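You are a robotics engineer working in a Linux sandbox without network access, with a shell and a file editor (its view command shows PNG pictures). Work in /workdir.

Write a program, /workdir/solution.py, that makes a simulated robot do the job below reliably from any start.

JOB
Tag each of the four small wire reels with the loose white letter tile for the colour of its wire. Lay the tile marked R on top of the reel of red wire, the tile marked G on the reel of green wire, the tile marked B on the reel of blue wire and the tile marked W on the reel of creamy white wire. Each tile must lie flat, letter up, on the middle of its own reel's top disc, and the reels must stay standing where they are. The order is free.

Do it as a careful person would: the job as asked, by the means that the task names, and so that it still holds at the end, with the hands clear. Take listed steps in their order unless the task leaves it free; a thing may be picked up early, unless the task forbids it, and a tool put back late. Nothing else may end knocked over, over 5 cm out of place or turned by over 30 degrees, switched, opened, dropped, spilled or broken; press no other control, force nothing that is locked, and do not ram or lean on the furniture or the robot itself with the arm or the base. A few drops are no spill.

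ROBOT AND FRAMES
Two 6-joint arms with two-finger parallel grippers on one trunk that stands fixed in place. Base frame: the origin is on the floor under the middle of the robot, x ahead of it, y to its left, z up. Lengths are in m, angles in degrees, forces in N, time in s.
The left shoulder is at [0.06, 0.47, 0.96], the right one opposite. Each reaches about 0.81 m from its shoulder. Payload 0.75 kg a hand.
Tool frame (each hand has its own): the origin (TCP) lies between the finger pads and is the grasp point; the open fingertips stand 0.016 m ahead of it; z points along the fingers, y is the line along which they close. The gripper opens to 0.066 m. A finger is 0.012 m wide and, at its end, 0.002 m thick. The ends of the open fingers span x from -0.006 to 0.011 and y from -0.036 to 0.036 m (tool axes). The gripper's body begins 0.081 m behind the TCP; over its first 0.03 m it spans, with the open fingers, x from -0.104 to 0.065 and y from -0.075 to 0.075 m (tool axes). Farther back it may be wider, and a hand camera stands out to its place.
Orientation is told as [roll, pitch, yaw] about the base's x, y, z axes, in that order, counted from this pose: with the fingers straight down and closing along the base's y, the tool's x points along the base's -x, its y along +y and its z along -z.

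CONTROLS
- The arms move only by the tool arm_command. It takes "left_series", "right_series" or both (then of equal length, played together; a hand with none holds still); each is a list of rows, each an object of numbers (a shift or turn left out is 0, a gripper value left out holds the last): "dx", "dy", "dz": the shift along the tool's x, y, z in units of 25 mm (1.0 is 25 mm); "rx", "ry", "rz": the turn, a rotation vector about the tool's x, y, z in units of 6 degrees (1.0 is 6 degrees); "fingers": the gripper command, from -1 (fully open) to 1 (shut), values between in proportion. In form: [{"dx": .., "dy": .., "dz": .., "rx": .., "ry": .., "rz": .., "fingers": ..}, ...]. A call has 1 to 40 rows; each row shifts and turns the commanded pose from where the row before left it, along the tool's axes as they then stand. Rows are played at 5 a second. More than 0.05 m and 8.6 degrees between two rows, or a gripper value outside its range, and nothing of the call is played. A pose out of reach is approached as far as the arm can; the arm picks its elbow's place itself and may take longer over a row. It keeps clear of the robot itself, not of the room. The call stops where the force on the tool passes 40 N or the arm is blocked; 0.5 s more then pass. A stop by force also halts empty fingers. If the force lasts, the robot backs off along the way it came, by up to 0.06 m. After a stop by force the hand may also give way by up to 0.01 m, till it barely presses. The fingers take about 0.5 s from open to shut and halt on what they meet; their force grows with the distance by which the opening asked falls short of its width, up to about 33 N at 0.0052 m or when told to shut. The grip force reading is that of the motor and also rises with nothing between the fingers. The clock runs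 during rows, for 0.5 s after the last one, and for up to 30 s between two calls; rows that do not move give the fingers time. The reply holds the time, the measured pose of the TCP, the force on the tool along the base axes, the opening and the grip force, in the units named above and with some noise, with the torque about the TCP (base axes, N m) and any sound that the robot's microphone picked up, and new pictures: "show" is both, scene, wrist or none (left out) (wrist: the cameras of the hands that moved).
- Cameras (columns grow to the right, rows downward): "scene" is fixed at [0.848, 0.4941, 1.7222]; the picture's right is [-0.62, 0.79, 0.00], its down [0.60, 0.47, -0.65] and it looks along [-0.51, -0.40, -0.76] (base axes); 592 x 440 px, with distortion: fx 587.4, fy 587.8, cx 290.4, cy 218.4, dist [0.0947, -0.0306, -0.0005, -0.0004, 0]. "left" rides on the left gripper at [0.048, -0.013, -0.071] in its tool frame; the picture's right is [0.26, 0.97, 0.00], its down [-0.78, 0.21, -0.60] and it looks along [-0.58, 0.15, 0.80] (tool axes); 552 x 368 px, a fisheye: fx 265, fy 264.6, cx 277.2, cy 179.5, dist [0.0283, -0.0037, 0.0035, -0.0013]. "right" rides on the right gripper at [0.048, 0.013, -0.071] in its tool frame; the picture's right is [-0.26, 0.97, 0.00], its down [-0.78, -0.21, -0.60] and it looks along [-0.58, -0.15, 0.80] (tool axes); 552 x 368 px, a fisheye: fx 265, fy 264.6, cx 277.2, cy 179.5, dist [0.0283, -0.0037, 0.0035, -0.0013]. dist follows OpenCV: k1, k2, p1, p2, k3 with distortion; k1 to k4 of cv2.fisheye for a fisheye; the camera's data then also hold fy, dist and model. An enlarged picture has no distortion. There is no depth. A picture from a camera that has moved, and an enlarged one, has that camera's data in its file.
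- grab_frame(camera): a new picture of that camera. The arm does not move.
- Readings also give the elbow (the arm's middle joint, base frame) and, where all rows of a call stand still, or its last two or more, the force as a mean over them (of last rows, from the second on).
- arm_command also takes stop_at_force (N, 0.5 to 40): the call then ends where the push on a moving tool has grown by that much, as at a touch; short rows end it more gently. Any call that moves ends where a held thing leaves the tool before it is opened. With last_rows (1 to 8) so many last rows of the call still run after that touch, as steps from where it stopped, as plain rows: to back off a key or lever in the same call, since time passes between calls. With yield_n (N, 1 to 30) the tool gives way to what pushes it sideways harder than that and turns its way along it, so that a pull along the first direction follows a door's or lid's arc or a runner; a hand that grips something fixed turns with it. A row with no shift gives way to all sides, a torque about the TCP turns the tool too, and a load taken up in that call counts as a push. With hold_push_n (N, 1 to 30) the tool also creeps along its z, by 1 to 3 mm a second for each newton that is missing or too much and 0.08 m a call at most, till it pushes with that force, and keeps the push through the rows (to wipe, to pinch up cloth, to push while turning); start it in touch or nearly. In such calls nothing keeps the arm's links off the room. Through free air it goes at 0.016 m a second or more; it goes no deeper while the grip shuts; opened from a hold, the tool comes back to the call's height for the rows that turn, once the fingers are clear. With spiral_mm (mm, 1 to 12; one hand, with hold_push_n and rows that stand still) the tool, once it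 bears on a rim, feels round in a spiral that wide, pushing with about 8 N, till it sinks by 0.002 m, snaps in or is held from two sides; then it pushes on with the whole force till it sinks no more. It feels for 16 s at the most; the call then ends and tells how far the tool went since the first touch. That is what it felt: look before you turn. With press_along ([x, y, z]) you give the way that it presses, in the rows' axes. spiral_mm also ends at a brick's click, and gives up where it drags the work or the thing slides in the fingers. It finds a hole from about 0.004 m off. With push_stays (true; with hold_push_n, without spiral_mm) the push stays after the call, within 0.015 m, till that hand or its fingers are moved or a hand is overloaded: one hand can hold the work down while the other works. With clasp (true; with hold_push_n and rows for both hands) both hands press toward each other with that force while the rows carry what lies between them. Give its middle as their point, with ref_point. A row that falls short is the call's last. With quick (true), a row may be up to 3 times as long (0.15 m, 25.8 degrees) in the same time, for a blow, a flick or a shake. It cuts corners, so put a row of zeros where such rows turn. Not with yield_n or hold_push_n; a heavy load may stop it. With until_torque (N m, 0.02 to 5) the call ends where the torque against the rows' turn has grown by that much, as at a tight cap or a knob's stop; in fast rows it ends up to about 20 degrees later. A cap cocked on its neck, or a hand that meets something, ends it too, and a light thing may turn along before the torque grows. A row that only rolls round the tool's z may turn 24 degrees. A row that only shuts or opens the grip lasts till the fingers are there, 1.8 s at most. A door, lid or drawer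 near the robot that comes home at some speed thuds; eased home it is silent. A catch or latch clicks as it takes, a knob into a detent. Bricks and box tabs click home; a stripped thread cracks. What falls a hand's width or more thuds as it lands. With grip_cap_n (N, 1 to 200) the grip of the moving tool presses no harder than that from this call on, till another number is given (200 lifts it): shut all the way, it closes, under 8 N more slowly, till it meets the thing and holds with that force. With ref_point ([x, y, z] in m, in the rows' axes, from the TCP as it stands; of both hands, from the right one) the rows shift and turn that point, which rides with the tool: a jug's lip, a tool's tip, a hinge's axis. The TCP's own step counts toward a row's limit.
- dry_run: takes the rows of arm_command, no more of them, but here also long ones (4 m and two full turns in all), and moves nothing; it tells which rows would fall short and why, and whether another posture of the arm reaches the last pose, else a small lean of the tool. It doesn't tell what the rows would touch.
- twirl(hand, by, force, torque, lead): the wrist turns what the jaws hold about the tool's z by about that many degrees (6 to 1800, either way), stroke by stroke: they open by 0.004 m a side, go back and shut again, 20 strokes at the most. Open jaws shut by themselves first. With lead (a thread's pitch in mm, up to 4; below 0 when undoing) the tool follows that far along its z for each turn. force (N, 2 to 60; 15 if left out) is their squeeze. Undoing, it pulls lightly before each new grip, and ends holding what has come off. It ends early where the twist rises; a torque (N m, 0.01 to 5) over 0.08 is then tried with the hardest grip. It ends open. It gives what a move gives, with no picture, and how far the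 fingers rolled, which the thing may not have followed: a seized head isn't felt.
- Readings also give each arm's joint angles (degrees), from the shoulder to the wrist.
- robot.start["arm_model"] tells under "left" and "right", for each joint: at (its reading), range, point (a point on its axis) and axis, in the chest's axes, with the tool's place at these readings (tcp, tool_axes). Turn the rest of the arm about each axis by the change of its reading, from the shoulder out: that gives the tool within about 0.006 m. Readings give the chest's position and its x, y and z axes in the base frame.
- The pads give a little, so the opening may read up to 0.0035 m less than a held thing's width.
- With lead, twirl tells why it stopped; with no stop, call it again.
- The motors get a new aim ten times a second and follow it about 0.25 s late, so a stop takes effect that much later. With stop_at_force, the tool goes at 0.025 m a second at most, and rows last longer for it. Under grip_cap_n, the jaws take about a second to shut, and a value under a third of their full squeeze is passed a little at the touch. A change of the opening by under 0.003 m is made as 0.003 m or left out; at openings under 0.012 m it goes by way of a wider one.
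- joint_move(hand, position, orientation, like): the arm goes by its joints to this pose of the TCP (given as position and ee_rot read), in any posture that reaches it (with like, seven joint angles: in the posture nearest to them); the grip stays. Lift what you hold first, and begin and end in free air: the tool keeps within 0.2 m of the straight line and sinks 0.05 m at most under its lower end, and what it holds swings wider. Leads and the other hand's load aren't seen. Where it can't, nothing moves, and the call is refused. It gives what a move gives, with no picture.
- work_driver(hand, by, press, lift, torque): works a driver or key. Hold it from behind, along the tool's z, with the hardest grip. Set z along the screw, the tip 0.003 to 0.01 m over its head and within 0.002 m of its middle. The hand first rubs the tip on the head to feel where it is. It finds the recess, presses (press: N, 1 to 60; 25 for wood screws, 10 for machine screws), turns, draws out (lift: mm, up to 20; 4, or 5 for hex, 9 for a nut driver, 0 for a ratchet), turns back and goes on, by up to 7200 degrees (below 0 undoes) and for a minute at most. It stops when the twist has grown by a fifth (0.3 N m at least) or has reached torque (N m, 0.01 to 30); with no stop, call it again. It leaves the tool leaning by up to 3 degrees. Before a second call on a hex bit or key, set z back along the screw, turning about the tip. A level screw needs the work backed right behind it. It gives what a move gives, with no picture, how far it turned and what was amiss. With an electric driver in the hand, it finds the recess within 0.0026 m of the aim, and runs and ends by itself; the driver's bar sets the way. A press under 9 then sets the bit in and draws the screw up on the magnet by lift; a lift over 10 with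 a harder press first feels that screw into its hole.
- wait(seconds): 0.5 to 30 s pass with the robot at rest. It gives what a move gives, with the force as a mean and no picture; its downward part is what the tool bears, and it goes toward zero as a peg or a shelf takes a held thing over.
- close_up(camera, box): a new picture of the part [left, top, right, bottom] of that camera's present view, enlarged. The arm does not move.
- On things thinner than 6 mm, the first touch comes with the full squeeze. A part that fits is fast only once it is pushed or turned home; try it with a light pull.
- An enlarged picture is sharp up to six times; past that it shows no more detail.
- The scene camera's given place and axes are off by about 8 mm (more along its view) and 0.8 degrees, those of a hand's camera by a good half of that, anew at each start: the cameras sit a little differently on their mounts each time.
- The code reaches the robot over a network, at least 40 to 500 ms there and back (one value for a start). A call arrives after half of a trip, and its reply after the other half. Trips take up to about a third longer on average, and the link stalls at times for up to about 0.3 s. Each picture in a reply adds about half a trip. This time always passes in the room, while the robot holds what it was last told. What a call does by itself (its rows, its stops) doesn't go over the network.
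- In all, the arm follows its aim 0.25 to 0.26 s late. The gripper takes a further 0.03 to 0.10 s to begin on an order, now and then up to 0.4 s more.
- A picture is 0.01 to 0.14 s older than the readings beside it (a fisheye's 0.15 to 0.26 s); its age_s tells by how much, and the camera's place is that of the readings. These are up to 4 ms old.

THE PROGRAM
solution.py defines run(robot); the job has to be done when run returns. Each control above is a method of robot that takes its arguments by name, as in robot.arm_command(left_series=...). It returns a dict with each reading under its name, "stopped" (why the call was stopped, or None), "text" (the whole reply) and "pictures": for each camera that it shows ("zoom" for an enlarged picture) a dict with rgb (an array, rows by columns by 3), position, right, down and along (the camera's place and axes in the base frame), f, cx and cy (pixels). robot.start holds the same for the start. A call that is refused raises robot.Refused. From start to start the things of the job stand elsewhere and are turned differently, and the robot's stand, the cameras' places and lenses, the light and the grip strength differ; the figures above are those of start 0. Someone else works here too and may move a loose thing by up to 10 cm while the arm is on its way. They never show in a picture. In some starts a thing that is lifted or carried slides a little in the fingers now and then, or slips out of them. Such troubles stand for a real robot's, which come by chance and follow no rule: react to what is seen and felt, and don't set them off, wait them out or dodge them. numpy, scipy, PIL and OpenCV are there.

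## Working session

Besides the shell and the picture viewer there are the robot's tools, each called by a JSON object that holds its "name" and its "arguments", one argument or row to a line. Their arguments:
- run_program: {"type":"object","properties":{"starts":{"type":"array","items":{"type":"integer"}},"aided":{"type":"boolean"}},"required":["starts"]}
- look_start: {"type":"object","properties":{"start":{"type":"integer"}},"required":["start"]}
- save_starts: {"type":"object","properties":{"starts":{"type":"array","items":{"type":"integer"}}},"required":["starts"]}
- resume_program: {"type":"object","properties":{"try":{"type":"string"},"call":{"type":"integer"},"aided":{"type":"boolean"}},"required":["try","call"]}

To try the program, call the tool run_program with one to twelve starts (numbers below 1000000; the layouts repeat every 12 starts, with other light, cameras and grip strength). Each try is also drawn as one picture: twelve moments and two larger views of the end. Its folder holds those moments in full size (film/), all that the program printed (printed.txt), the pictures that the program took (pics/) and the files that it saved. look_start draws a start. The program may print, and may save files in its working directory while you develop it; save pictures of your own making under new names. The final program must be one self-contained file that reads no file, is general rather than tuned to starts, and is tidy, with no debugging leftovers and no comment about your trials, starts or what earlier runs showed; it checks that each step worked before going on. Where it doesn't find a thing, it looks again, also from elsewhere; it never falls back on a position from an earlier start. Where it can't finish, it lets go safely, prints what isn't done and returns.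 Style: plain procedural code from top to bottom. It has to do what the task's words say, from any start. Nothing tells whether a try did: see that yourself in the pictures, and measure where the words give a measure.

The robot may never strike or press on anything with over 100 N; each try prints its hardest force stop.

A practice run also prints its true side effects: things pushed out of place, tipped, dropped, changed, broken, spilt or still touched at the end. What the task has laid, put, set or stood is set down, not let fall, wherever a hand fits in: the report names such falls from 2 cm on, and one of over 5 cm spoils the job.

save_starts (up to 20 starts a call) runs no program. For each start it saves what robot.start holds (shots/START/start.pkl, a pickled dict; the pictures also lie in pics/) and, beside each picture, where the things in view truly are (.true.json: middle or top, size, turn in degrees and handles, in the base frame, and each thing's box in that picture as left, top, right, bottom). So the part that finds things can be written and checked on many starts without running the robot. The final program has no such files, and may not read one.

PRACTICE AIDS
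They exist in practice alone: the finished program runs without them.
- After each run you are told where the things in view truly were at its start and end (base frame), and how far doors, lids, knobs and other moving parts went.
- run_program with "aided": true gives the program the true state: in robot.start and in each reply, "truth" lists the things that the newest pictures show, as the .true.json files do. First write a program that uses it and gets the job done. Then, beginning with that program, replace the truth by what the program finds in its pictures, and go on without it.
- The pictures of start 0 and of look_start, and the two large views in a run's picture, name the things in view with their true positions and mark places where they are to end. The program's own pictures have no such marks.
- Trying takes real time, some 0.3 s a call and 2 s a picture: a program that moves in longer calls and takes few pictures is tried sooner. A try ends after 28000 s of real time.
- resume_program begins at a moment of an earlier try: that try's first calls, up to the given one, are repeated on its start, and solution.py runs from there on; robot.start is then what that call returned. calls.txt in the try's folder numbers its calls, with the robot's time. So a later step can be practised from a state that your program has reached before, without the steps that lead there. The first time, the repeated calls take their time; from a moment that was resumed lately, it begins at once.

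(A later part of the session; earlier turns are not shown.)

```bash
cd /workdir; cat src/c_find.py src/d_move.py
```

```text
# ------------------------------------------------------------------ finding tiles and reels

NAMES = "RGBW"
CELL, SEARCH_X = 0.002, (0.22, 0.60)
# The letters as strokes, in mm from the tile's middle: to the right, upward.
STROKES = {
    "R": [[(-5.9, -21), (-5.9, 20.7), (0.5, 20.7), (4.3, 18.5), (5.9, 13), (5.9, 8.5), (4.3, 3),
           (0.5, 0.8), (-5.9, 0.8)], [(1.8, 0), (6, -21)]],
    "G": [[(6, 10), (5.8, 14), (4, 19), (0, 20.6), (-4, 19), (-6, 13), (-6.4, 0), (-6, -13),
           (-4, -18.5), (0, -20.3), (4, -17.5), (6.3, -12)], [(6.6, -20.5), (6.4, -2.4), (2, -2.4)]],
    "B": [[(-5.9, 1.5), (0.5, 1.5), (4, 3.5), (5.7, 8), (5.9, 13), (4.4, 18.5), (0.5, 20.7),
           (-5.9, 20.7), (-5.9, -20.5), (1, -20.5), (5, -18.3), (6.8, -13), (6.8, -8), (4.8, -1.5),
           (0.5, 1.5)]],
    "W": [[(-11.4, 21.5), (-6.3, -21), (-0.3, 21.5), (6.1, -21), (10.8, 21.5)]],
}
# The wire's colour as shares of red, green and blue.
WIRE_COLOURS = {"R": (0.70, 0.18, 0.12), "G": (0.23, 0.50, 0.27), "B": (0.17, 0.29, 0.54),
                "W": (0.39, 0.34, 0.27)}
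ON_THE_LEVEL = np.array([0.02, 0.02, 0, 0, 0, 0.3])


def tile_face(name):
    """The tile's brightness on a 0.25 mm grid, 80 mm square: rows along its x, columns along its y."""
    face = np.full((321, 321), 110, np.uint8)
    face[36:285, 96:225] = 255
    for stroke in STROKES[name]:
        points = np.array([(160 - 4 * right, 160 + 4 * up) for right, up in stroke])
        cv2.polylines(face, [np.round(points).astype(np.int32)], False, 30, 13 if name == "W" else 15)
    return face.astype(np.float32) / 255


FACES = {name: tile_face(name) for name in NAMES}


def face_at(face, points):
    return sample(face, points[..., 1::-1] * 4000 + 160)


def tile_patterns():
    """For each turn of a tile: the window it fills on the search grid, and each letter's pattern."""
    steps = np.arange(-20, 21) * CELL
    grid = np.stack(np.broadcast_arrays(steps[:, None], steps[None], 0.0), axis=-1)
    blurred = {name: cv2.GaussianBlur(face, (0, 0), 6) for name, face in FACES.items()}
    for yaw in np.arange(0, 360, 10) * DEG:
        local = grid @ turn_by(UP * yaw)
        window = ((abs(local[..., 0]) < TILE_LENGTH / 2 + 0.004)
                  & (abs(local[..., 1]) < TILE_WIDTH / 2 + 0.004)).astype(np.float32)
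        patterns = {}
        for name, face in blurred.items():
            values = face_at(face, local)
            values = (values - values[window > 0].mean()) * window
            patterns[name] = (values / np.linalg.norm(values)).astype(np.float32)
        yield yaw, window, patterns


TILE_PATTERNS = list(tile_patterns())


def correlate(image, kernel):
    return cv2.filter2D(image, -1, kernel.astype(np.float32), borderType=cv2.BORDER_REPLICATE)


def peaks(scores, least, apart):
    """The cells of the highest scores, best first, so many cells apart."""
    scores = scores.astype(np.float32)
    while scores.max() > least:
        row, column = np.unravel_index(scores.argmax(), scores.shape)
        yield row, column
        cv2.circle(scores, (int(column), int(row)), apart, -1, -1)


def spot_tiles(view, z, xs, ys):
    image, valid = from_above(view, z + TILE_THICK, xs, ys)
    if not valid.any():
        return []
    blue = cv2.GaussianBlur(np.where(valid, image[:, :, 2], np.median(image[valid, 2])), (0, 0), 0.6)
    best = np.zeros(blue.shape, np.float32)
    yaws = np.zeros(blue.shape)
    for yaw, window, patterns in TILE_PATTERNS:
        count = window.sum()
        spread = correlate(blue ** 2, window) - correlate(blue, window) ** 2 / count
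        score = np.max([correlate(blue, pattern) for pattern in patterns.values()], axis=0)
        score /= np.sqrt(np.maximum(spread, 0) + count * 10 ** 2)
        yaws[score > best] = yaw
        best = np.maximum(best, score)
    return [{"kind": "tile", "pose": flat_pose(xs[row], ys[column], z, yaws[row, column]),
             "score": best[row, column], "slack": ON_THE_LEVEL}
            for row, column in peaks(best * valid, 0.55, 13)]


def spot_reels(view, xs, ys):
    steps = np.arange(-22, 23) * CELL
    offsets = np.stack(np.broadcast_arrays(steps[:, None], steps[None]), axis=-1)
    ring = np.exp(-0.5 * ((np.linalg.norm(offsets, axis=-1) - REEL_RADIUS) / 0.003) ** 2)
    kernel = unit(offsets) * (ring / ring.sum())[..., None]
    score = 0
    for z, weight in ((TOP_Z, 1.0), (BOARD_Z + DISC_THICK / 2, 0.7)):
        image, valid = from_above(view, z, xs, ys)
        level = cv2.GaussianBlur(np.log(image.max(axis=2) + 20), (0, 0), 0.8)
        slope = np.stack(np.gradient(level), axis=-1)
        slope *= (valid / np.maximum(np.linalg.norm(slope, axis=-1), 0.1))[..., None]
        score = score + weight * sum(correlate(slope[..., k].copy(), kernel[..., k]) for k in (0, 1))
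    return [{"kind": "reel", "pose": flat_pose(xs[row], ys[column], BOARD_Z),
             "score": score[row, column], "slack": ON_THE_LEVEL}
            for row, column in peaks(score, 0.3, 28)]


def read_letter(view, tile, reels):
    """The letter on a fitted tile, or None; turns the tile's frame so that x points up the letter."""
    local = np.array([(x, y, TILE_THICK) for x in np.linspace(-0.027, 0.027, 46)
                      for y in np.linspace(-0.0135, 0.0135, 24)])
    points = outward(tile["pose"], local)
    pixels = project(view, points)
    seen = in_sight(view, pixels) & ~behind_reels(view, points, reels)
    if seen.mean() < 0.6:
        return None
    values = sample(view["blue"], pixels[seen])
    values = unit(values - values.mean())
    likeness = {}
    for name, way in itertools.product(NAMES, (1, -1)):
        expected = face_at(FACES[name], way * local[seen])
        likeness[name, way] = values @ unit(expected - expected.mean())
    name, way = max(likeness, key=likeness.get)
    rival = max(value for (other, _), value in likeness.items() if other != name)
    if likeness[name, way] < max(0.6, rival + 0.06):
        return None
    tile["pose"] = tile["pose"] @ np.diag([way, way, 1, 1])
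    return name


def wire_colour(view, reel, reels):
    """The name of the colour of a fitted reel's wire, or None where too little of it shows."""
    eye = inward(reel["pose"], view["pose"][:3, 3])
    local = np.array([(np.cos(angle) * WIRE_RADIUS, np.sin(angle) * WIRE_RADIUS, height)
                      for angle in heading(eye) + np.linspace(-0.8, 0.8, 15)
                      for height in np.linspace(0.009, 0.031, 8)])
    pixels = project(view, outward(reel["pose"], local))
    seen = in_sight(view, pixels)
    seen &= ~behind_reels(view, outward(reel["pose"], local * [1.02, 1.02, 1] + UP * 0.005), reels)
    if seen.sum() < 25 or np.linalg.norm(eye[:2]) - WIRE_RADIUS < 0.2 * eye[2]:
        return None
    colour = np.array([np.median(sample(view["rgb"][:, :, k], pixels[seen])) for k in range(3)])
    gaps = {name: np.linalg.norm(colour / colour.sum() - shares) for name, shares in WIRE_COLOURS.items()}
    name = min(gaps, key=gaps.get)
    return name if gaps[name] < 0.16 and colour.max() > (70 if name == "W" else 30) else None


def well_matched(thing):
    return thing["match"] > (0.7 if thing["kind"] == "tile" else 0.55) and thing["pinned"] >= 9


def find_things(view, tilt_slack):
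    """All tiles and reels that a picture shows; corrects the camera's height and tilt by them."""
    eye = view["pose"][:3, 3]
    half = min(0.3, 0.08 + eye[2] - BOARD_Z)
    xs, ys = np.arange(*SEARCH_X, CELL), np.arange(eye[1] - half, eye[1] + half, CELL)
    reels = spot_reels(view, xs, ys)
    tiles = spot_tiles(view, BOARD_Z, xs, ys)
    tiles += [tile for tile in spot_tiles(view, TOP_Z, xs, ys)
              if any(distance(tile["pose"], reel["pose"]) < REEL_RADIUS for reel in reels)]
    things = reels
    for tile in sorted(tiles, key=lambda tile: -tile["score"]):
        ray = unit(tile["pose"][:3, 3] - eye)
        if all(np.linalg.norm(np.cross(ray, other["pose"][:3, 3] - eye)) > 0.015
               for other in things if other["kind"] == "tile"):
            things.append(tile)
    slack = np.array([0, 0, tilt_slack / 4, tilt_slack, tilt_slack, 0])
    for reaches in ([0.006, 0.005, 0.004, 0.003, 0.002, 0.001], [0.002, 0.001]):
        fit_outlines(view, slack, things, reaches)
        things = [thing for thing in things if well_matched(thing)]
    reels = [thing for thing in things if thing["kind"] == "reel"]
    for thing in things:
        thing["name"] = (read_letter if thing["kind"] == "tile" else wire_colour)(view, thing, reels)
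    return things


def find_mount(views, given_mount, opening):
    """Where a camera truly sits on its hand, from the fingertips in its pictures, or None.

    The fingers are dark and stay put in the pictures, so the brightest value that each pixel
    ever has shows them against a light ground.
    """
    view = dict(views[0], pose=given_mount, bright=np.max([view["bright"] for view in views], axis=0))
    view["hidden"] = np.zeros_like(view["hidden"])
    fingers = {"kind": "fingers", "pose": np.eye(4), "opening": opening, "slack": np.zeros(6)}
    local, _, across = outline(view, fingers, [])
    soft = cv2.GaussianBlur(np.log(view["bright"] + 20), (0, 0), 2)
    steps = np.arange(-0.03, 0.0301, 0.002)
    shifts = np.array(list(itertools.product(steps, steps[6:-6], steps)))
    pixels = project(view, local[None] - shifts[:, None])
    contrast = np.mean(sample(soft, pixels + 3 * across) - sample(soft, pixels - 3 * across), axis=1)
    view["pose"] = nudged(given_mount, np.r_[shifts[contrast.argmax()], 0, 0, 0])
    fit_outlines(view, np.array([0.01] * 3 + [0.25 * DEG] * 3), [fingers],
                 [0.003, 0.002, 0.002, 0.001, 0.0005, 0.0005])
    return view["pose"] if fingers["match"] > 0.7 else None


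# ------------------------------------------------------------------ the arms

WRIST_BEHIND, WRIST_REACH = 0.216, 0.598
IN_THE_FINGERS = np.array([0.004, 0.004, 0.0005, 0.05, 0.05, 0.1])


def upright(x, y, z, yaw=0.0, lean=0.0):
    """A hand pose with the fingers down. With lean, the wrist tips toward its camera's side."""
    return pose([x, y, z], turn_by(UP * yaw) @ turn_by([0, -lean, 0]) @ FINGERS_DOWN)


def yaw_of(hand_pose):
    return heading(-hand_pose[:3, 0])


def poses_between(first, second, stride, turn=5 * DEG):
    """Poses along the straight way, the first left out; the wrist turns through straight ahead."""
    yaws = yaw_of(first), yaw_of(second)
    leans = [turn_by(-UP * yaw) @ end[:3, :3] for yaw, end in zip(yaws, (first, second))]
    shift, swing, tip = second[:3, 3] - first[:3, 3], yaws[1] - yaws[0], turn_between(*leans)
    count = int(np.ceil(max(np.linalg.norm(shift) / stride, (abs(swing) + np.linalg.norm(tip)) / turn, 1)))
    return [pose(first[:3, 3] + share * shift,
                 turn_by(UP * (yaws[0] + share * swing)) @ turn_by(share * tip) @ leans[0])
            for share in np.arange(1, count + 1) / count]


def arm_of(start, side):
    """The six turning joints of an arm and its hand's pose at the start, in the base frame."""
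    model = start["arm_model"][side]
    turning = [number for number, (low, high) in enumerate(model["range"]) if high > low]
    chest = pose(start["chest position"], np.transpose(start["chest axes"]))
    tool = pose(model["tcp"], Rotation.from_matrix(np.transpose(model["tool_axes"])).as_matrix())
    return {"turning": turning, "angles": np.array(model["at"])[turning] * DEG,
            "points": outward(chest, np.array(model["point"])[turning]),
            "axes": unit(np.array(model["axis"])[turning] @ chest[:3, :3].T),
            "hand": chest @ tool @ pose([0, 0, TIP_AHEAD])}


def pose_at(arm, joints):
    """The hand's pose at these joint angles, and how it changes with each of them."""
    link, points, axes = np.eye(4), [], []
    for point, axis, angle in zip(arm["points"], arm["axes"], joints - arm["angles"]):
        points.append(outward(link, point))
        axes.append(link[:3, :3] @ axis)
        turn = turn_by(axis * angle)
        link = link @ pose(point - turn @ point, turn)
    reached = link @ arm["hand"]
    return reached, np.c_[np.cross(axes, reached[:3, 3] - points), axes].T


def joints_for(arm, goal, joints):
    """The joint angles, near the given ones, that bring the hand to a pose or closest to it."""
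    for _ in range(12):
        reached, slope = pose_at(arm, joints)
        miss = step_between(reached, goal)
        if abs(miss).max() < 2e-5:
            break
        joints = joints + np.linalg.solve(slope.T @ slope + 2e-4 * np.eye(6), slope.T @ miss)
    return joints


def spare_reach(hand, hand_pose):
    """How much farther the arm could stretch; below 0 where a pose is out of its reach."""
    to_wrist = outward(hand_pose, -UP * WRIST_BEHIND) - hand["arm"]["points"][1]
    if abs(yaw_of(hand_pose)) > 115 * DEG or abs(yaw_of(hand_pose) - heading(to_wrist)) > 150 * DEG:
        return -1.0
    return WRIST_REACH - np.linalg.norm(to_wrist)


def within_reach(hand, hand_pose):
    """The pose, drawn toward the shoulder on the level if the arm cannot stretch that far."""
    to_wrist = outward(hand_pose, -UP * WRIST_BEHIND) - hand["arm"]["points"][1]
    excess = np.linalg.norm(to_wrist[:2]) - np.sqrt((WRIST_REACH + 0.006) ** 2 - to_wrist[2] ** 2)
    return nudged(hand_pose, np.r_[-unit(to_wrist[:2]) * max(excess, 0), 0, 0, 0, 0])


def dead_band(hand):
    """Half of the lag that friction gives each joint; the shoulder's grows with its load."""
    stretch = np.linalg.norm(hand["read"][:2, 3] - hand["arm"]["points"][1, :2])
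    return np.array([0.07, 0.33 + 1.6 * stretch, 0.3, 0.05, 0.12, 0.08]) * DEG


def take_readings(hand, reply):
    side = hand["side"]
    axes = Rotation.from_euler("xyz", reply[side + "_ee_rot"], degrees=True).as_matrix() @ FINGERS_DOWN
    hand["read"] = pose(np.array(reply[side + "_position"]) + TIP_AHEAD * axes[:, 2], axes)
    hand["joints"] = np.array(reply[side + "_joint angles"])[hand["arm"]["turning"]] * DEG
    hand["opening"] = reply[side + "_gripper_width"]


def new_hand(robot, side):
    """A hand's state.

    "read" is its pose by the motors, "drift" leads from there to its true pose, and "aim" is the
    pose that it was last told. "taken up" tells where in its dead band each joint is, from -1 to 1.
    "mount" is the camera's pose on the hand, and "held" that of a tile in the fingers.
    """
    hand = {"robot": robot, "side": side, "arm": arm_of(robot.start, side),
            "drift": np.zeros(6), "taken up": np.zeros(6), "held": None}
    take_readings(hand, robot.start)
    hand["aim"] = hand["read"]
    hand["mount"] = inverse(hand["read"]) @ view_of(robot.start["pictures"][side])["pose"]
    return hand


def true_pose(hand):
    return nudged(hand["read"], hand["drift"])


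def play(hand, aims, opening=None, rest=0, **options):
    """Sends the hand's aim through these poses, a row each, then rests so many rows."""
    to_tcp = pose([0, 0, -TIP_AHEAD])
    rows = []
    for before, after in zip([hand["aim"]] + aims, aims):
        step = step_between(np.eye(4), inverse(before @ to_tcp) @ after @ to_tcp)
        rows.append(dict(zip(("dx", "dy", "dz", "rx", "ry", "rz"),
                             map(float, np.r_[step[:3] / 0.025, step[3:] / (6 * DEG)]))))
    rows += [{"dx": 0.0} for _ in range(rest)]
    if opening is not None:
        rows[0]["fingers"] = float(np.clip(1 - 2 * opening / FULL_OPENING, -1, 1))
    for first in range(0, len(rows), 40):
        reply = hand["robot"].arm_command(**{hand["side"] + "_series": rows[first:first + 40]}, **options)
        take_readings(hand, reply)
        if reply["stopped"]:
            hand["aim"], hand["taken up"] = hand["read"], np.zeros(6)
            return reply
    hand["aim"] = aims[-1] if aims else hand["aim"]
    return reply


def move(hand, goals, stride=0.02, **options):
    """Moves straight through true poses, in one go. Tells whether the move ran to its end.

    Each joint keeps the lag that it has behind its aim; where it reverses, the aim also jumps
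    across its dead band.
    """
    arm, band = hand["arm"], dead_band(hand)
    joints = joints_for(arm, hand["read"], hand["joints"])
    lag = joints_for(arm, hand["aim"], joints) - joints - hand["taken up"] * band
    path, aims = [hand["read"]], []
    for goal in goals:
        path += poses_between(path[-1], nudged(goal, -hand["drift"]), stride)
    for wanted in path[1:]:
        before, joints = joints, joints_for(arm, within_reach(hand, wanted), joints)
        hand["taken up"] = np.clip(hand["taken up"] + (joints - before) / (0.13 * DEG), -1, 1)
        aims.append(pose_at(arm, joints + lag + hand["taken up"] * band)[0])
    return not play(hand, aims, **options)["stopped"]


def creep(hand, goal, leg):
    """Moves to a true pose in short legs, so that each makes up for the error of the last."""
    return all(move(hand, [stop], 0.008) for stop in poses_between(true_pose(hand), goal, leg, 30 * DEG))


def reach_height(hand, goal, within):
    """Moves to a true pose and corrects till its height is right; tells whether it is."""
    for _ in range(5):
        if not move(hand, [goal], 0.006):
            return False
        if abs(true_pose(hand)[2, 3] - goal[2, 3]) < within:
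            return True
    return False


def holding(hand):
    return abs(hand["opening"] - TILE_WIDTH) < 0.004


def photograph(hand):
    """A picture of the hand's camera, taken at rest."""
    view = view_of(play(hand, [], rest=1, show="wrist")["pictures"][hand["side"]])
    view["read"] = hand["read"]
    return view


def place_view(hand, view):
    """Puts a view where the hand is believed to have been, and measures and masks what it holds."""
    believed = nudged(view["read"], hand["drift"])
    view["pose"] = believed @ hand["mount"]
    hide_fingers(view, believed, hand["opening"])
    if hand["held"] is not None:
        for slide in (0, 0.01, -0.01, 0.02, -0.02):
            tile = {"kind": "tile", "pose": believed @ pose([slide, 0, 0]) @ hand["held"], "slack": IN_THE_FINGERS}
            fit_outlines(view, np.zeros(6), [tile], [0.006, 0.004, 0.003, 0.002, 0.001, 0.0005])
            if well_matched(tile):
                hand["held"] = inverse(believed) @ tile["pose"]
                break
        hide(view, outward(believed @ hand["held"], TILE_POINTS))
    return view


def learn_drift(hand, view):
    hand["drift"] = step_between(view["read"], view["pose"] @ inverse(hand["mount"]))
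```

```bash
cd /workdir; cat src/e_map.py src/f_room.py src/g_plan.py
```

```text
# ------------------------------------------------------------------ the map

def new_scene():
    """Tiles and reels by name, the board's frame, and the y at which the light box begins."""
    return {"tile": {}, "reel": {}, "board": None, "box": None}


def all_things(scene):
    return [*scene["tile"].values(), *scene["reel"].values()]


def same_place(first, second, within):
    step = step_between(first["pose"], second["pose"])
    swing = wrapped(step[5], np.pi) * TILE_LENGTH / 2 if first["kind"] == "tile" else 0
    return np.linalg.norm([*step[:3], swing]) < within


def counterpart(scene, thing):
    """The thing on the map that a sighting stands for, or None."""
    if thing["name"]:
        return scene[thing["kind"]].get(thing["name"])
    return next((known for known in scene[thing["kind"]].values() if same_place(known, thing, 0.012)), None)


def level_change(about, shift_and_turn):
    """The transform that turns about a point and then shifts, on the level."""
    x, y, turn = shift_and_turn
    return flat_pose(about[0] + x, about[1] + y, 0, turn) @ flat_pose(-about[0], -about[1], 0)


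def align_to_map(scene, view, things, slack):
    """Shifts and turns a view and its things on the level, so that they agree with the map.

    Things that disagree with the rest have been moved, and get no say.
    """
    eye = view["pose"][:3, 3]
    slopes, misses = [], []
    for thing in things:
        known = counterpart(scene, thing)
        if known:
            x, y, _ = thing["pose"][:3, 3] - eye
            step = step_between(thing["pose"], known["pose"])
            lever = 0.03 if thing["kind"] == "tile" else 0
            slopes.append([[1, 0, -y], [0, 1, x], [0, 0, lever]])
            misses.append([step[0], step[1], lever * wrapped(step[5], np.pi)])
    if not slopes:
        return
    slopes, misses, change = np.array(slopes), np.array(misses), np.zeros(3)
    prior = np.diag([slack ** -2, slack ** -2, (5 * slack) ** -2])
    for spread in np.geomspace(2.5 * slack, 0.002, 12):
        trust = 1 / (1 + np.sum((misses - slopes @ change) ** 2, axis=1) / spread ** 2) ** 2 * (3 / spread) ** 2
        change = np.linalg.solve(np.einsum("n,nij,nik->jk", trust, slopes, slopes) + prior,
                                 np.einsum("n,nij,ni->j", trust, slopes, misses))
    for body in [view] + things:
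        body["pose"] = level_change(eye, change) @ body["pose"]


def enter_on_map(scene, view, things):
    """Puts sightings on the map, unless it holds the same place from a much clearer one."""
    for thing in things:
        known = counterpart(scene, thing)
        thing["quality"] = thing["pinned"] / np.linalg.norm(thing["pose"][:3, 3] - view["pose"][:3, 3]) ** 2
        if known and same_place(known, thing, 0.0025) and thing["quality"] < 0.7 * known["quality"]:
            known["seen"] = True
        elif thing["name"] or (known and (thing["kind"] == "reel" or same_place(known, thing, 0.0025))):
            thing.update(name=thing["name"] or known["name"], seen=True)
            scene[thing["kind"]][thing["name"]] = thing


def take_in(scene, hand, view, slack):
    """Finds the things in a view, learns from them where the hand is, and updates the map."""
    place_view(hand, view)
    things = find_things(view, 4 * slack)
    if things:
        align_to_map(scene, view, things, slack)
        learn_drift(hand, view)
        enter_on_map(scene, view, things)
    return things


def anchor_map(scene, sightings):
    """Shifts and turns the map, so that the hands stood about where their motors say."""
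    on_map = np.array([(view["pose"] @ inverse(hand["mount"]))[:2, 3] for hand, view in sightings])
    by_motors = np.array([view["read"][:2, 3] for _, view in sightings])
    middle, spokes = on_map.mean(axis=0), on_map - on_map.mean(axis=0)
    turn = np.sum(spokes[:, ::-1] * [-1, 1] * (by_motors - on_map)) / (np.sum(spokes ** 2) + 0.002)
    change = level_change(middle, [*(by_motors - on_map).mean(axis=0), turn])
    for body in all_things(scene) + [view for _, view in sightings]:
        body["pose"] = change @ body["pose"]
    for hand, view in sightings:
        learn_drift(hand, view)


def measure_furniture(scene, views):
    """Finds the board's front edge, and how far to the right the board is free of the light box."""
    xs, ys = np.arange(*SEARCH_X, CELL), np.arange(-0.45, 0.4, CELL)
    layers = [from_above(view, BOARD_Z, xs, ys) for view in views]
    colours = np.array([image for image, _ in layers])
    valid = np.array([seen & (abs(ys - view["pose"][1, 3]) < 0.2) for (_, seen), view in zip(layers, views)])
    wood = np.clip(colours[..., 1] - 0.6 * colours[..., 2], 0, None) * valid
    rise = np.sum((np.roll(wood, -2, axis=1) - np.roll(wood, 2, axis=1))
                  * (np.roll(valid, -2, axis=1) & np.roll(valid, 2, axis=1)), axis=0)
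    rise /= np.maximum(valid.sum(axis=0), 1)

    def along(image, x, slope):
        return map_coordinates(image, [(x + slope * ys - xs[0]) / CELL, np.arange(len(ys))], order=1)

    lines = itertools.product(xs[5:-70], np.arange(-0.04, 0.041, 0.005))
    edge, slope = max(lines, key=lambda line: along(rise, *line)[ys > -0.1].sum())
    scene["board"] = flat_pose(edge, 0, BOARD_Z, -slope)
    warmth = np.max((colours[..., 0] - colours[..., 2]) / (colours.sum(axis=-1) + 60) * valid, axis=0)
    strip = np.median([along(warmth, edge + depth, slope) for depth in np.arange(0.1, 0.13, CELL)], axis=0)
    free = [ys[strip > 0.7 * np.median(strip)].min() + 3 * CELL]
    for reel in scene["reel"].values():
        x, y, _ = inward(scene["board"], reel["pose"][:3, 3])
        free += [y - np.sqrt(REEL_RADIUS ** 2 - max(BOX_FRONT - x, 0) ** 2)] if x > BOX_FRONT - REEL_RADIUS else []
    scene["box"] = min(free)


# ------------------------------------------------------------------ room for the hand

# The piano as steps: how far behind the board's front edge each begins, and its height.
PIANO_STEPS = [(0.134, 0.092), (0.148, 0.108), (0.198, 0.122)]
BOX_FRONT, BOX_HEIGHT = 0.091, 0.225
STAND_FRONT, STAND_Z = 0.21, 0.84
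# The hand's body as blocks: x from and to, half the width, height above the tips from and to.
HAND_BLOCKS = [(-0.033, 0.033, 0.076, 0.089, 0.125), (0.02, 0.068, 0.04, 0.08, 0.125),
               (-0.106, -0.033, 0.028, 0.107, 0.14), (-0.12, 0.045, 0.045, 0.125, 0.22)]
# The gaps that the hand likes to keep.
WANTED_GAP = {"furniture": 0.02, "reel": 0.009, "tile": 0.004}


def block_edges(low, high, spacing=0.015):
    """Points along the twelve edges of a block."""
    corners = np.array(list(itertools.product(*zip(low, high))))
    return np.vstack([np.linspace(first, second, int(np.linalg.norm(second - first) / spacing) + 2)
                      for first, second in itertools.combinations(corners, 2) if np.sum(first != second) == 1])


BODY_POINTS = np.vstack([block_edges((x_from, -half, -top), (x_to, half, -bottom))
                         for x_from, x_to, half, bottom, top in HAND_BLOCKS])
TILE_POINTS = block_edges((-TILE_LENGTH / 2, -TILE_WIDTH / 2, 0), (TILE_LENGTH / 2, TILE_WIDTH / 2, 0), 0.002)


@functools.lru_cache
def hand_points(opening):
    heights = [*np.arange(0, 0.056, 0.0025), 0.065, 0.075, 0.089]
    sections = [finger_section(height, opening, side) for height in heights for side in (-1, 1)]
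    return np.vstack([BODY_POINTS] + [np.linspace(section[:2], section[2:], 5).reshape(-1, 3) for section in sections])


def outside(*overhangs):
    """The distance to a block, from how far a point lies beyond each of its faces; below 0 inside."""
    overhangs = np.array(overhangs)
    return np.linalg.norm(np.maximum(overhangs, 0), axis=0) + np.minimum(overhangs.max(axis=0), 0)


def gap_to(thing, points):
    x, y, z = inward(thing["pose"], points).T
    if thing["kind"] == "reel":
        return outside(np.hypot(x, y) - REEL_RADIUS, z - REEL_HEIGHT)
    return outside(abs(x) - TILE_LENGTH / 2, abs(y) - TILE_WIDTH / 2, z - TILE_THICK)


def furniture_gap(scene, points):
    x, y, z = inward(scene["board"], points).T
    gaps = [outside(front - x, z - height) for front, height in PIANO_STEPS]
    gaps += [outside(BOX_FRONT - x, y - scene["box"], z - BOX_HEIGHT),
             outside(points[:, 0] - STAND_FRONT, points[:, 2] - STAND_Z)]
    return np.min(gaps)


def room(scene, hand_poses, opening, spared=()):
    """The least gap around the hand at these poses, as a share of the wanted one, 1 at the most."""
    points = np.vstack([outward(hand_pose, hand_points(opening)) for hand_pose in hand_poses])
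    shares = [1, furniture_gap(scene, points) / WANTED_GAP["furniture"]]
    low = points[points[:, 2] < TOP_Z + 0.02]
    shares += [gap_to(thing, low).min() / WANTED_GAP[thing["kind"]] for thing in all_things(scene)
               if len(low) and not any(thing is other for other in spared)]
    return min(shares)


# ------------------------------------------------------------------ planning

CARRY_Z = TOP_Z + 0.009
RELEASE_OPENING = 0.046
LEAST_ROOM = 0.25
SLIDE_COST = 4.0


def reel_under(scene, tile):
    """The reel that a tile lies on, or None."""
    if tile["pose"][2, 3] < TOP_Z - 0.01:
        return None
    return min(scene["reel"].values(), key=lambda reel: distance(reel["pose"], tile["pose"]), default=None)


def at_height(hand_pose, z):
    return raised(hand_pose, z - hand_pose[2, 3])


def reach_cost(hand, hand_poses):
    spare = min(spare_reach(hand, hand_pose) for hand_pose in hand_poses)
    return np.inf if spare < 0 else 3 * max(1 - spare / 0.05, 0) ** 2


def room_cost(share):
    return np.inf if share < LEAST_ROOM else 20 * (1 - share) ** 2


def grasps_on(tile):
    """Hand poses that pinch a tile across its width, each with its opening and a cost."""
    for way, lean, shift in itertools.product((0, np.pi), np.arange(-6, 31, 6) * DEG, np.arange(-3, 4) * 0.007):
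        yaw = wrapped(heading(tile["pose"][:3, 0]) + way)
        x, y, z = outward(tile["pose"], np.array([shift, 0, 0]))
        cost = ((lean - 4 * DEG) / (12 * DEG)) ** 2 + (shift / 0.014) ** 2 + (yaw / (80 * DEG)) ** 2
        for opening, tightness in ((0.044, 0), (0.040, 0.7), (0.037, 2.5)):
            yield upright(x, y, z + TIP_HALF_WIDTH * abs(np.sin(lean)), yaw, lean), opening, cost + tightness


def plan_placing(scene, hand, start, held, reel, spared):
    """The hand pose that sets a held tile on the middle of a reel, and its cost; or None."""
    best = None, np.inf
    x, y, _ = reel["pose"][:3, 3]
    for swing in np.array([0, *np.outer(np.arange(1, 11), (15, -15)).ravel()]) * DEG:
        cost = (swing / (60 * DEG)) ** 2
        if cost >= best[1]:
            break
        goal = flat_pose(x, y, TOP_Z, heading((start @ held)[:3, 0]) + swing) @ inverse(held)
        cost += (yaw_of(goal) / (80 * DEG)) ** 2 + reach_cost(hand, [goal, raised(goal, 0.03)])
        if cost < best[1]:
            way = poses_between(at_height(start, CARRY_Z), at_height(goal, CARRY_Z), 0.03, 20 * DEG)
            cost += room_cost(room(scene, [goal], RELEASE_OPENING, [reel, *spared]))
            cost += room_cost(room(scene, way, 0.034, all_things(scene)))
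            best = min(best, (goal, cost), key=lambda option: option[1])
    return best


def plan_transfer(scene, hands, tile):
    """The best way to take a tile and set it on its reel with one hand, or None."""
    best = {"cost": np.inf}
    spared = [tile, reel_under(scene, tile)]
    for grasp, opening, cost in sorted(grasps_on(tile), key=lambda option: option[2]):
        if cost >= best["cost"]:
            break
        tips = inward(scene["board"], outward(grasp, np.array([[0, -0.02, 0], [0, 0.02, 0]])))
        cost += 4 * (tips[:, 0].min() < 0.012)
        cost += room_cost(room(scene, [grasp, raised(grasp, 0.02)], opening, spared))
        for hand in hands:
            total = cost + reach_cost(hand, [grasp, raised(grasp, 0.06)])
            if total < best["cost"]:
                held = inverse(grasp) @ tile["pose"]
                total += plan_placing(scene, hand, grasp, held, scene["reel"][tile["name"]], [tile])[1]
            if total < best["cost"]:
                best = {"cost": total, "hand": hand, "tile": tile, "pose": grasp, "opening": opening, "shift": None}
    return best if best["cost"] < np.inf else None


def shifts_around(lengths, count):
    return [length * np.array([np.cos(angle), np.sin(angle), 0, 0, 0, 0])
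            for length in lengths for angle in np.arange(count) * 2 * np.pi / count]


def tile_gaps(scene, tile, shift):
    """The gaps between a shifted tile and each other thing on its level."""
    points = outward(nudged(tile["pose"], shift), TILE_POINTS)
    return np.array([gap_to(other, points * [1, 1, 0] + UP * other["pose"][2, 3]).min()
                     if other is not tile and abs(other["pose"][2, 3] - tile["pose"][2, 3]) < 0.01 else 1.0
                     for other in all_things(scene)])


def slides_freely(scene, tile, shift):
    """Whether a tile can slide that way without pushing anything or leaving the board."""
    allowed = np.minimum(tile_gaps(scene, tile, np.zeros(6)) - 0.0003, 0.002)
    steps = np.linspace(0, 1, int(np.linalg.norm(shift) / 0.006) + 2)[1:]
    before, after = (outward(nudged(tile["pose"], share * shift), TILE_POINTS) for share in (0, 1))
    return (inward(scene["board"], after)[:, 0].min() > min(inward(scene["board"], before)[:, 0].min(), 0.004) - 0.001
            and furniture_gap(scene, after) > min(furniture_gap(scene, before), 0.003) - 0.001
            and all(np.all(tile_gaps(scene, tile, share * shift) > allowed) for share in steps))


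def plan_backing_off(scene, tile, grasp):
    """A short level shift after which a pinched tile rises clear of the reels' top discs."""
    is_reel = np.array([thing["kind"] == "reel" for thing in all_things(scene)])
    spared = [tile, reel_under(scene, tile)]

    def cost(shift):
        share = min(tile_gaps(scene, tile, shift)[is_reel].min() / WANTED_GAP["reel"],
                    room(scene, [nudged(grasp, shift)], TILE_WIDTH, spared))
        return 20 * (1 - share) ** 2 + np.linalg.norm(shift) / 0.006

    shifts = [shift for shift in shifts_around((0.004, 0.008, 0.013), 12) if slides_freely(scene, tile, shift)]
    return min([np.zeros(6)] + shifts, key=cost)


def plan_press(scene, hands, tile, shift):
    """The best way to press shut fingers on a tile and slide it by a shift, or None."""
    best = {"cost": np.inf}
    options = []
    for along, across, yaw, lean in itertools.product((0, 0.016, -0.016), (0, 0.006, -0.006),
                                                      np.arange(-90, 91, 30) * DEG, np.arange(0, 25, 8) * DEG):
        x, y, z = outward(tile["pose"], np.array([along, across, TILE_THICK]))
        cost = (along / 0.03) ** 2 + (across / 0.008) ** 2 + (yaw / (80 * DEG)) ** 2 + (lean / (20 * DEG)) ** 2
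        options.append((upright(x, y, z + TIP_HALF_WIDTH * np.sin(lean), yaw, lean), cost))
    for press, cost in sorted(options, key=lambda option: option[1]):
        if cost >= best["cost"]:
            break
        way = [press] + poses_between(press, nudged(press, shift), 0.02)
        cost += 4 * (inward(scene["board"], press[:3, 3])[0] < 0.015)
        cost += room_cost(room(scene, way, 0.0, [tile]))
        for hand in hands:
            total = cost + reach_cost(hand, way + [raised(press, 0.06)])
            if total < best["cost"]:
                best = {"cost": total, "hand": hand, "tile": tile, "pose": press, "opening": 0.0, "shift": shift}
    return best if best["cost"] < np.inf else None


def plan_slide(scene, hands, tile):
    """The best way to slide a tile to where it is easier to take, or None."""
    if reel_under(scene, tile):
        return None
    options = []
    for shift in shifts_around((0.012, 0.024, 0.036, 0.05, 0.07), 16):
        if slides_freely(scene, tile, shift):
            x, y, z = tile["pose"][:3, 3] + shift[:3]
            yaw = wrapped(heading(tile["pose"][:3, 0]), np.pi)
            share = max(room(scene, [upright(x, y, z, yaw, lean * DEG)], 0.044, [tile]) for lean in (6, 16))
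            options.append((20 * (1 - share) ** 2 + np.linalg.norm(shift) / 0.03, shift))
    best = {"cost": np.inf}
    for _, shift in sorted(options, key=lambda option: option[0])[:6]:
        moved = dict(tile, pose=nudged(tile["pose"], shift))
        then = plan_transfer(dict(scene, tile={**scene["tile"], tile["name"]: moved}), hands, moved)
        cost = SLIDE_COST + np.linalg.norm(shift) / 0.03 + (then["cost"] if then else np.inf)
        press = plan_press(scene, hands, tile, shift) if cost < best["cost"] else None
        if press and cost + press["cost"] < best["cost"]:
            best = dict(press, cost=cost + press["cost"])
    return best if best["cost"] < np.inf else None


def choose_plan(scene, hands, tiles):
    """The easiest transfer of one of these tiles, or a slide where that is easier; or None."""
    plans = [plan for plan in (plan_transfer(scene, hands, tile) for tile in tiles) if plan]
    if all(plan["cost"] > SLIDE_COST + 1 for plan in plans):
        plans += [plan for plan in (plan_slide(scene, hands, tile) for tile in tiles) if plan]
    return min(plans, key=lambda plan: plan["cost"], default=None)
```

```bash
cd /workdir; cat src/h_act.py
```

```text
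# ------------------------------------------------------------------ looking

PARKED = {"left": upright(0.26, 0.40, 0.96), "right": upright(0.26, -0.36, 0.96)}
SURVEY_YS = {"left": (0.34, 0.27, 0.17, 0.09), "right": (-0.03, -0.10, -0.19, -0.27)}
SURVEY_YAW = {"left": -15 * DEG, "right": 15 * DEG}


def go_to(scene, hand, goal, **options):
    """Travels above the reels to a true pose, by the lowest way that keeps clear of the furniture."""
    start = true_pose(hand)
    ways = []
    for z in (TOP_Z + 0.025, 0.83, 0.88, 0.96):
        z = max(z, start[2, 3], goal[2, 3])
        ways.append([within_reach(hand, at_height(end, z)) for end in (start, goal)])

    def room_on(way):
        return round(room(scene, poses_between(*way, 0.025, 15 * DEG), FULL_OPENING), 1)

    way = max(ways, key=room_on) if scene["board"] is not None else ways[0]
    return move(hand, way + [goal], **options)


def park(scene, hand):
    if distance(true_pose(hand), PARKED[hand["side"]]) > 0.03:
        go_to(scene, hand, PARKED[hand["side"]])


def make_way_for(scene, hands, hand):
    for other in hands:
        if other is not hand:
            park(scene, other)


def look(scene, hand):
    return take_in(scene, hand, photograph(hand), 0.005)


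def track(scene, hand, target):
    """Measures the hand's pose against one thing near it. Tells whether the thing is where it was."""
    view = place_view(hand, photograph(hand))
    things = [dict(target, slack=np.zeros(6))]
    things += [dict(other, slack=np.array([0.002, 0.002, 0, 0, 0, 0.05])) for other in all_things(scene)
               if other is not target and distance(other["pose"], target["pose"]) < 0.12]
    fit_outlines(view, np.array([0.003] * 3 + [1 * DEG] * 3), things, [0.004, 0.003, 0.002, 0.001, 0.001])
    note("track", target["kind"], target["name"], things[0]["match"], things[0]["pinned"], step_between(true_pose(hand), view["pose"] @ inverse(hand["mount"])))  # DEBUG
    if not well_matched(things[0]):
        return False
    learn_drift(hand, view)
    return True


def survey(scene, hands):
    """Finds each camera's place on its hand and makes a first map. Tells whether that worked."""
    for hand in hands:
        park(scene, hand)
    sightings = []
    for hand in hands:
        side, views, mount = hand["side"], [], None
        for xs in ((0.26, 0.33, 0.27, 0.34), (0.30, 0.24, 0.31, 0.25)):
            for x, y in zip(xs, SURVEY_YS[side]):
                move(hand, [upright(x, y, 0.90, SURVEY_YAW[side])], opening=FULL_OPENING)
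                views.append(photograph(hand))
            mount = find_mount(views, hand["mount"], hand["opening"])
            if mount is not None:
                break
        park(scene, hand)
        if mount is None:
            return False
        note("mount", side, step_between(hand["mount"], mount))  # DEBUG
        hand["mount"] = mount
        for view in views:
            if take_in(scene, hand, view, 0.015):
                sightings.append((hand, view))
                anchor_map(scene, sightings)
    if sightings:
        measure_furniture(scene, [view for _, view in sightings])
    return bool(sightings)


def look_around(scene, hands):
    """Looks from one place after another till every tile and reel has been seen."""
    edge = scene["board"][0, 3]
    places = [upright(edge + depth, y, 0.89) for depth in (-0.02, 0.04) for y in np.arange(-0.26, 0.45, 0.07)]
    places += [upright(*(thing["pose"][:2, 3] - [0.06, 0]), 0.86) for thing in all_things(scene) if not thing["seen"]]
    places = [place for place in places if room(scene, [place], FULL_OPENING) > 0.7]
    while places:
        unseen = [scene[kind].get(name) for kind in ("reel", "tile") for name in "WBGR"
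                  if not scene[kind].get(name, {}).get("seen")]
        if not unseen:
            return
        if unseen[0]:
            places.sort(key=lambda place: distance(place, unseen[0]["pose"] - pose([0.06, 0, 0], 0)))
        place = places.pop(0)
        hand = max(hands, key=lambda hand: spare_reach(hand, place))
        make_way_for(scene, hands, hand)
        go_to(scene, hand, place, opening=FULL_OPENING)
        look(scene, hand)


def viewpoint(hand_pose):
    """A pose above and behind one at a tile, from which the camera shows the tile whole."""
    back = unit(hand_pose[:3, 0] * [1, 1, 0])
    return nudged(hand_pose, np.r_[0.068 * UP + back * (0.018 - 0.06 * hand_pose[2, 0]), 0, 0, 0])


def inspect(scene, hand, hand_pose, opening):
    """Takes a close look at what lies at a pose."""
    closest = viewpoint(hand_pose)
    goal = closest if room(scene, [closest], opening) > 0.6 else raised(hand_pose, 0.068)
    go_to(scene, hand, within_reach(hand, goal), opening=opening)
    look(scene, hand)


# ------------------------------------------------------------------ handling tiles

GRIP_FORCE = 5


def touch_down(scene, hand, tile, goal, leeway):
    """Lowers the fingertips onto a pose at a tile, correcting on the way. Tells whether they got there."""
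    if not move(hand, [raised(goal, 0.06)]):
        return False
    for height in (0.04, 0.022, 0.011, 0.004):
        if not (move(hand, [raised(goal, height)], 0.006) and track(scene, hand, tile)):
            return False
        note("down", height, step_between(goal, true_pose(hand)))  # DEBUG
    for _ in range(4):
        if abs(inward(goal, true_pose(hand)[:3, 3])[1]) < leeway:
            break
        move(hand, [raised(goal, 0.003)], 0.003)
        track(scene, hand, tile)
        note("fix", step_between(goal, true_pose(hand)))  # DEBUG
    for depth in (0.0025, 0.0015, 0.0015):
        if not (move(hand, [raised(goal, -depth)], 0.003) and track(scene, hand, tile)):
            return False
        note("touch", step_between(goal, true_pose(hand)), hand["force"])  # DEBUG
        if true_pose(hand)[2, 3] < goal[2, 3] + 0.0005:
            break
    return True


def let_go(hand, opening):
    """Opens the fingers and rises straight up, clear of the reels."""
    play(hand, [], opening=opening, rest=3)
    hand["held"] = None
    here = true_pose(hand)
    if here[2, 3] < TOP_Z + 0.02:
        reach_height(hand, raised(here, 0.008), 0.004)
        creep(hand, at_height(here, TOP_Z + 0.028), 0.025)


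def slide(scene, plan):
    """Presses the shut fingers on a tile and draws it along the board."""
    hand, press = plan["hand"], plan["pose"]
    play(hand, [], opening=0.0, rest=6, grip_cap_n=GRIP_FORCE)
    if touch_down(scene, hand, plan["tile"], press, 0.002):
        creep(hand, raised(nudged(press, plan["shift"]), -0.0015), 0.013)
        note("slid", step_between(nudged(press, plan["shift"]), true_pose(hand)), hand["force"])  # DEBUG
    end = true_pose(hand)
    let_go(hand, 0.0)
    plan["tile"]["seen"] = False
    inspect(scene, hand, end, 0.05)


def carry_height(hand, hand_pose):
    """The pose at which both the fingertips and the held tile pass over the reels."""
    lowest = min(outward(hand_pose @ hand["held"], TILE_POINTS)[:, 2].min(), hand_pose[2, 3] - 0.001)
    return raised(hand_pose, CARRY_Z - lowest)


def pick_up(scene, plan):
    """Pinches a tile and lifts it above the reels. Tells whether the hand has it there."""
    hand, tile, grasp = plan["hand"], plan["tile"], plan["pose"]
    back_off = plan_backing_off(scene, tile, grasp)
    if not touch_down(scene, hand, tile, grasp, (plan["opening"] - TILE_WIDTH) / 2 - 0.0015):
        return False
    play(hand, [], opening=0.0, rest=7, grip_cap_n=GRIP_FORCE)
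    note("shut", hand["opening"], back_off)  # DEBUG
    if not holding(hand):
        return False
    hand["held"] = inverse(grasp) @ tile["pose"]
    hand["held"][0, 3] += inward(true_pose(hand), grasp[:3, 3])[0]
    del scene["tile"][tile["name"]]
    clear = nudged(grasp, back_off)
    if back_off.any() and not move(hand, [raised(clear, 0.001)], 0.003):
        return False
    return (reach_height(hand, raised(clear, 0.012), 0.006) and creep(hand, raised(clear, 0.035), 0.025)
            and reach_height(hand, carry_height(hand, clear), 0.003) and holding(hand))


def carry_over(scene, hand, name):
    """Brings the held tile over its reel, following that if it was moved. Gives the placing pose or None."""
    for _ in range(3):
        reel = scene["reel"][name]
        goal, _ = plan_placing(scene, hand, true_pose(hand), hand["held"], reel, [])
        if goal is None or not creep(hand, carry_height(hand, goal), 0.025):
            return None
        note("over", step_between(goal, true_pose(hand)))  # DEBUG
        if track(scene, hand, reel):
            return goal
        reel["seen"] = False
        look(scene, hand)
        if not scene["reel"][name]["seen"]:
            return None
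    return None


def set_on_reel(scene, hand, reel, goal):
    """Lowers the held tile onto the middle of a reel's top. Tells whether it lies there."""
    yaw = heading((goal @ hand["held"])[:3, 0])
    for height in (0.004, 0.002, 0.002, 0.002, 0.002):
        goal = flat_pose(*reel["pose"][:2, 3], TOP_Z, yaw) @ inverse(hand["held"])
        if not (move(hand, [raised(goal, height)], 0.003) and track(scene, hand, reel) and holding(hand)):
            return False
        tile = true_pose(hand) @ hand["held"]
        note("set", step_between(flat_pose(*reel["pose"][:2, 3], TOP_Z, yaw), tile), hand["held"][:3, 3])  # DEBUG
        if distance(tile, reel["pose"]) < 0.0015 and tile[2, 3] < TOP_Z + 0.005:
            break
    goal = flat_pose(*reel["pose"][:2, 3], TOP_Z, yaw) @ inverse(hand["held"])
    for _ in range(4):
        if not move(hand, [raised(goal, -0.0005)], 0.002):
            return False
        note("set down", step_between(goal, true_pose(hand)), hand["force"])  # DEBUG
        if true_pose(hand)[2, 3] < goal[2, 3] + 0.001:
            break
    return True


def put_back(scene, hand, grasp):
    """Lowers the held tile onto the place where it was taken."""
    if true_pose(hand)[2, 3] > TOP_Z:
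        creep(hand, carry_height(hand, grasp), 0.025)
    creep(hand, raised(grasp, 0.004), 0.015)
    reach_height(hand, raised(grasp, -0.0005), 0.0015)


def transfer(scene, plan):
    """Takes a tile and lays it on its reel; where that fails, sets it down again."""
    hand, tile = plan["hand"], plan["tile"]
    name = tile["name"]
    goal = carry_over(scene, hand, name) if pick_up(scene, plan) else None
    placed = goal is not None and set_on_reel(scene, hand, scene["reel"][name], goal)
    note("placed", placed, hand["opening"])  # DEBUG
    if not placed and holding(hand):
        put_back(scene, hand, plan["pose"])
    end = true_pose(hand)
    lies = tile["pose"] if hand["held"] is None else end @ hand["held"]
    scene["tile"][name] = dict(tile, pose=lies, seen=False, quality=0)
    let_go(hand, RELEASE_OPENING if placed else plan["opening"])
    inspect(scene, hand, end, 0.05)


# ------------------------------------------------------------------ the job

def is_tagged(scene, name):
    tile, reel = scene["tile"].get(name), scene["reel"].get(name)
    return bool(tile and reel and tile["seen"] and reel["seen"] and reel_under(scene, tile) is reel
                and distance(tile["pose"], reel["pose"]) < 0.005)


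def do_next_step(scene, hands):
    """Works on one tile that is not on its reel yet. Tells whether there was anything to do."""
    tiles = [tile for name, tile in scene["tile"].items()
             if tile["seen"] and scene["reel"].get(name, {}).get("seen") and not is_tagged(scene, name)]
    plan = choose_plan(scene, hands, tiles)
    if plan is None:
        return False
    hand, name = plan["hand"], plan["tile"]["name"]
    make_way_for(scene, hands, hand)
    plan["tile"]["seen"] = False
    inspect(scene, hand, plan["pose"], plan["opening"] or 0.05)
    tile = scene["tile"][name]
    again = choose_plan(scene, [hand], [tile]) if tile["seen"] else None
    note("plan", name, hand["side"], plan["cost"], again and (again["cost"], yaw_of(again["pose"]) / DEG, -np.arcsin(again["pose"][2, 0]) / DEG, again["opening"], again["shift"]))  # DEBUG
    if again and same_place(tile, plan["tile"], 0.015):
        go_to(scene, hand, raised(again["pose"], 0.068), opening=again["opening"], grip_cap_n=GRIP_FORCE)
        (transfer if again["shift"] is None else slide)(scene, again)
    return True


def tag_reels(scene, hands):
    checked = False
    for _ in range(30):
        look_around(scene, hands)
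        note_map(scene, hands)  # DEBUG
        if do_next_step(scene, hands):
            checked = False
        elif checked:
            return
        else:
            for thing in all_things(scene):
                thing["seen"] = False
            checked = True


def run(robot):
    hands = [new_hand(robot, side) for side in ("left", "right")]
    scene = new_scene()
    try:
        if survey(scene, hands):
            tag_reels(scene, hands)
    except robot.Refused as refusal:
        print("The robot refused a move:", refusal)
    for hand in hands:
        let_go(hand, RELEASE_OPENING)
        park(scene, hand)
    missing = [name for name in NAMES if not is_tagged(scene, name)]
    print("Not on their reels: tiles " + ", ".join(missing) if missing else "All four reels are tagged.")
```

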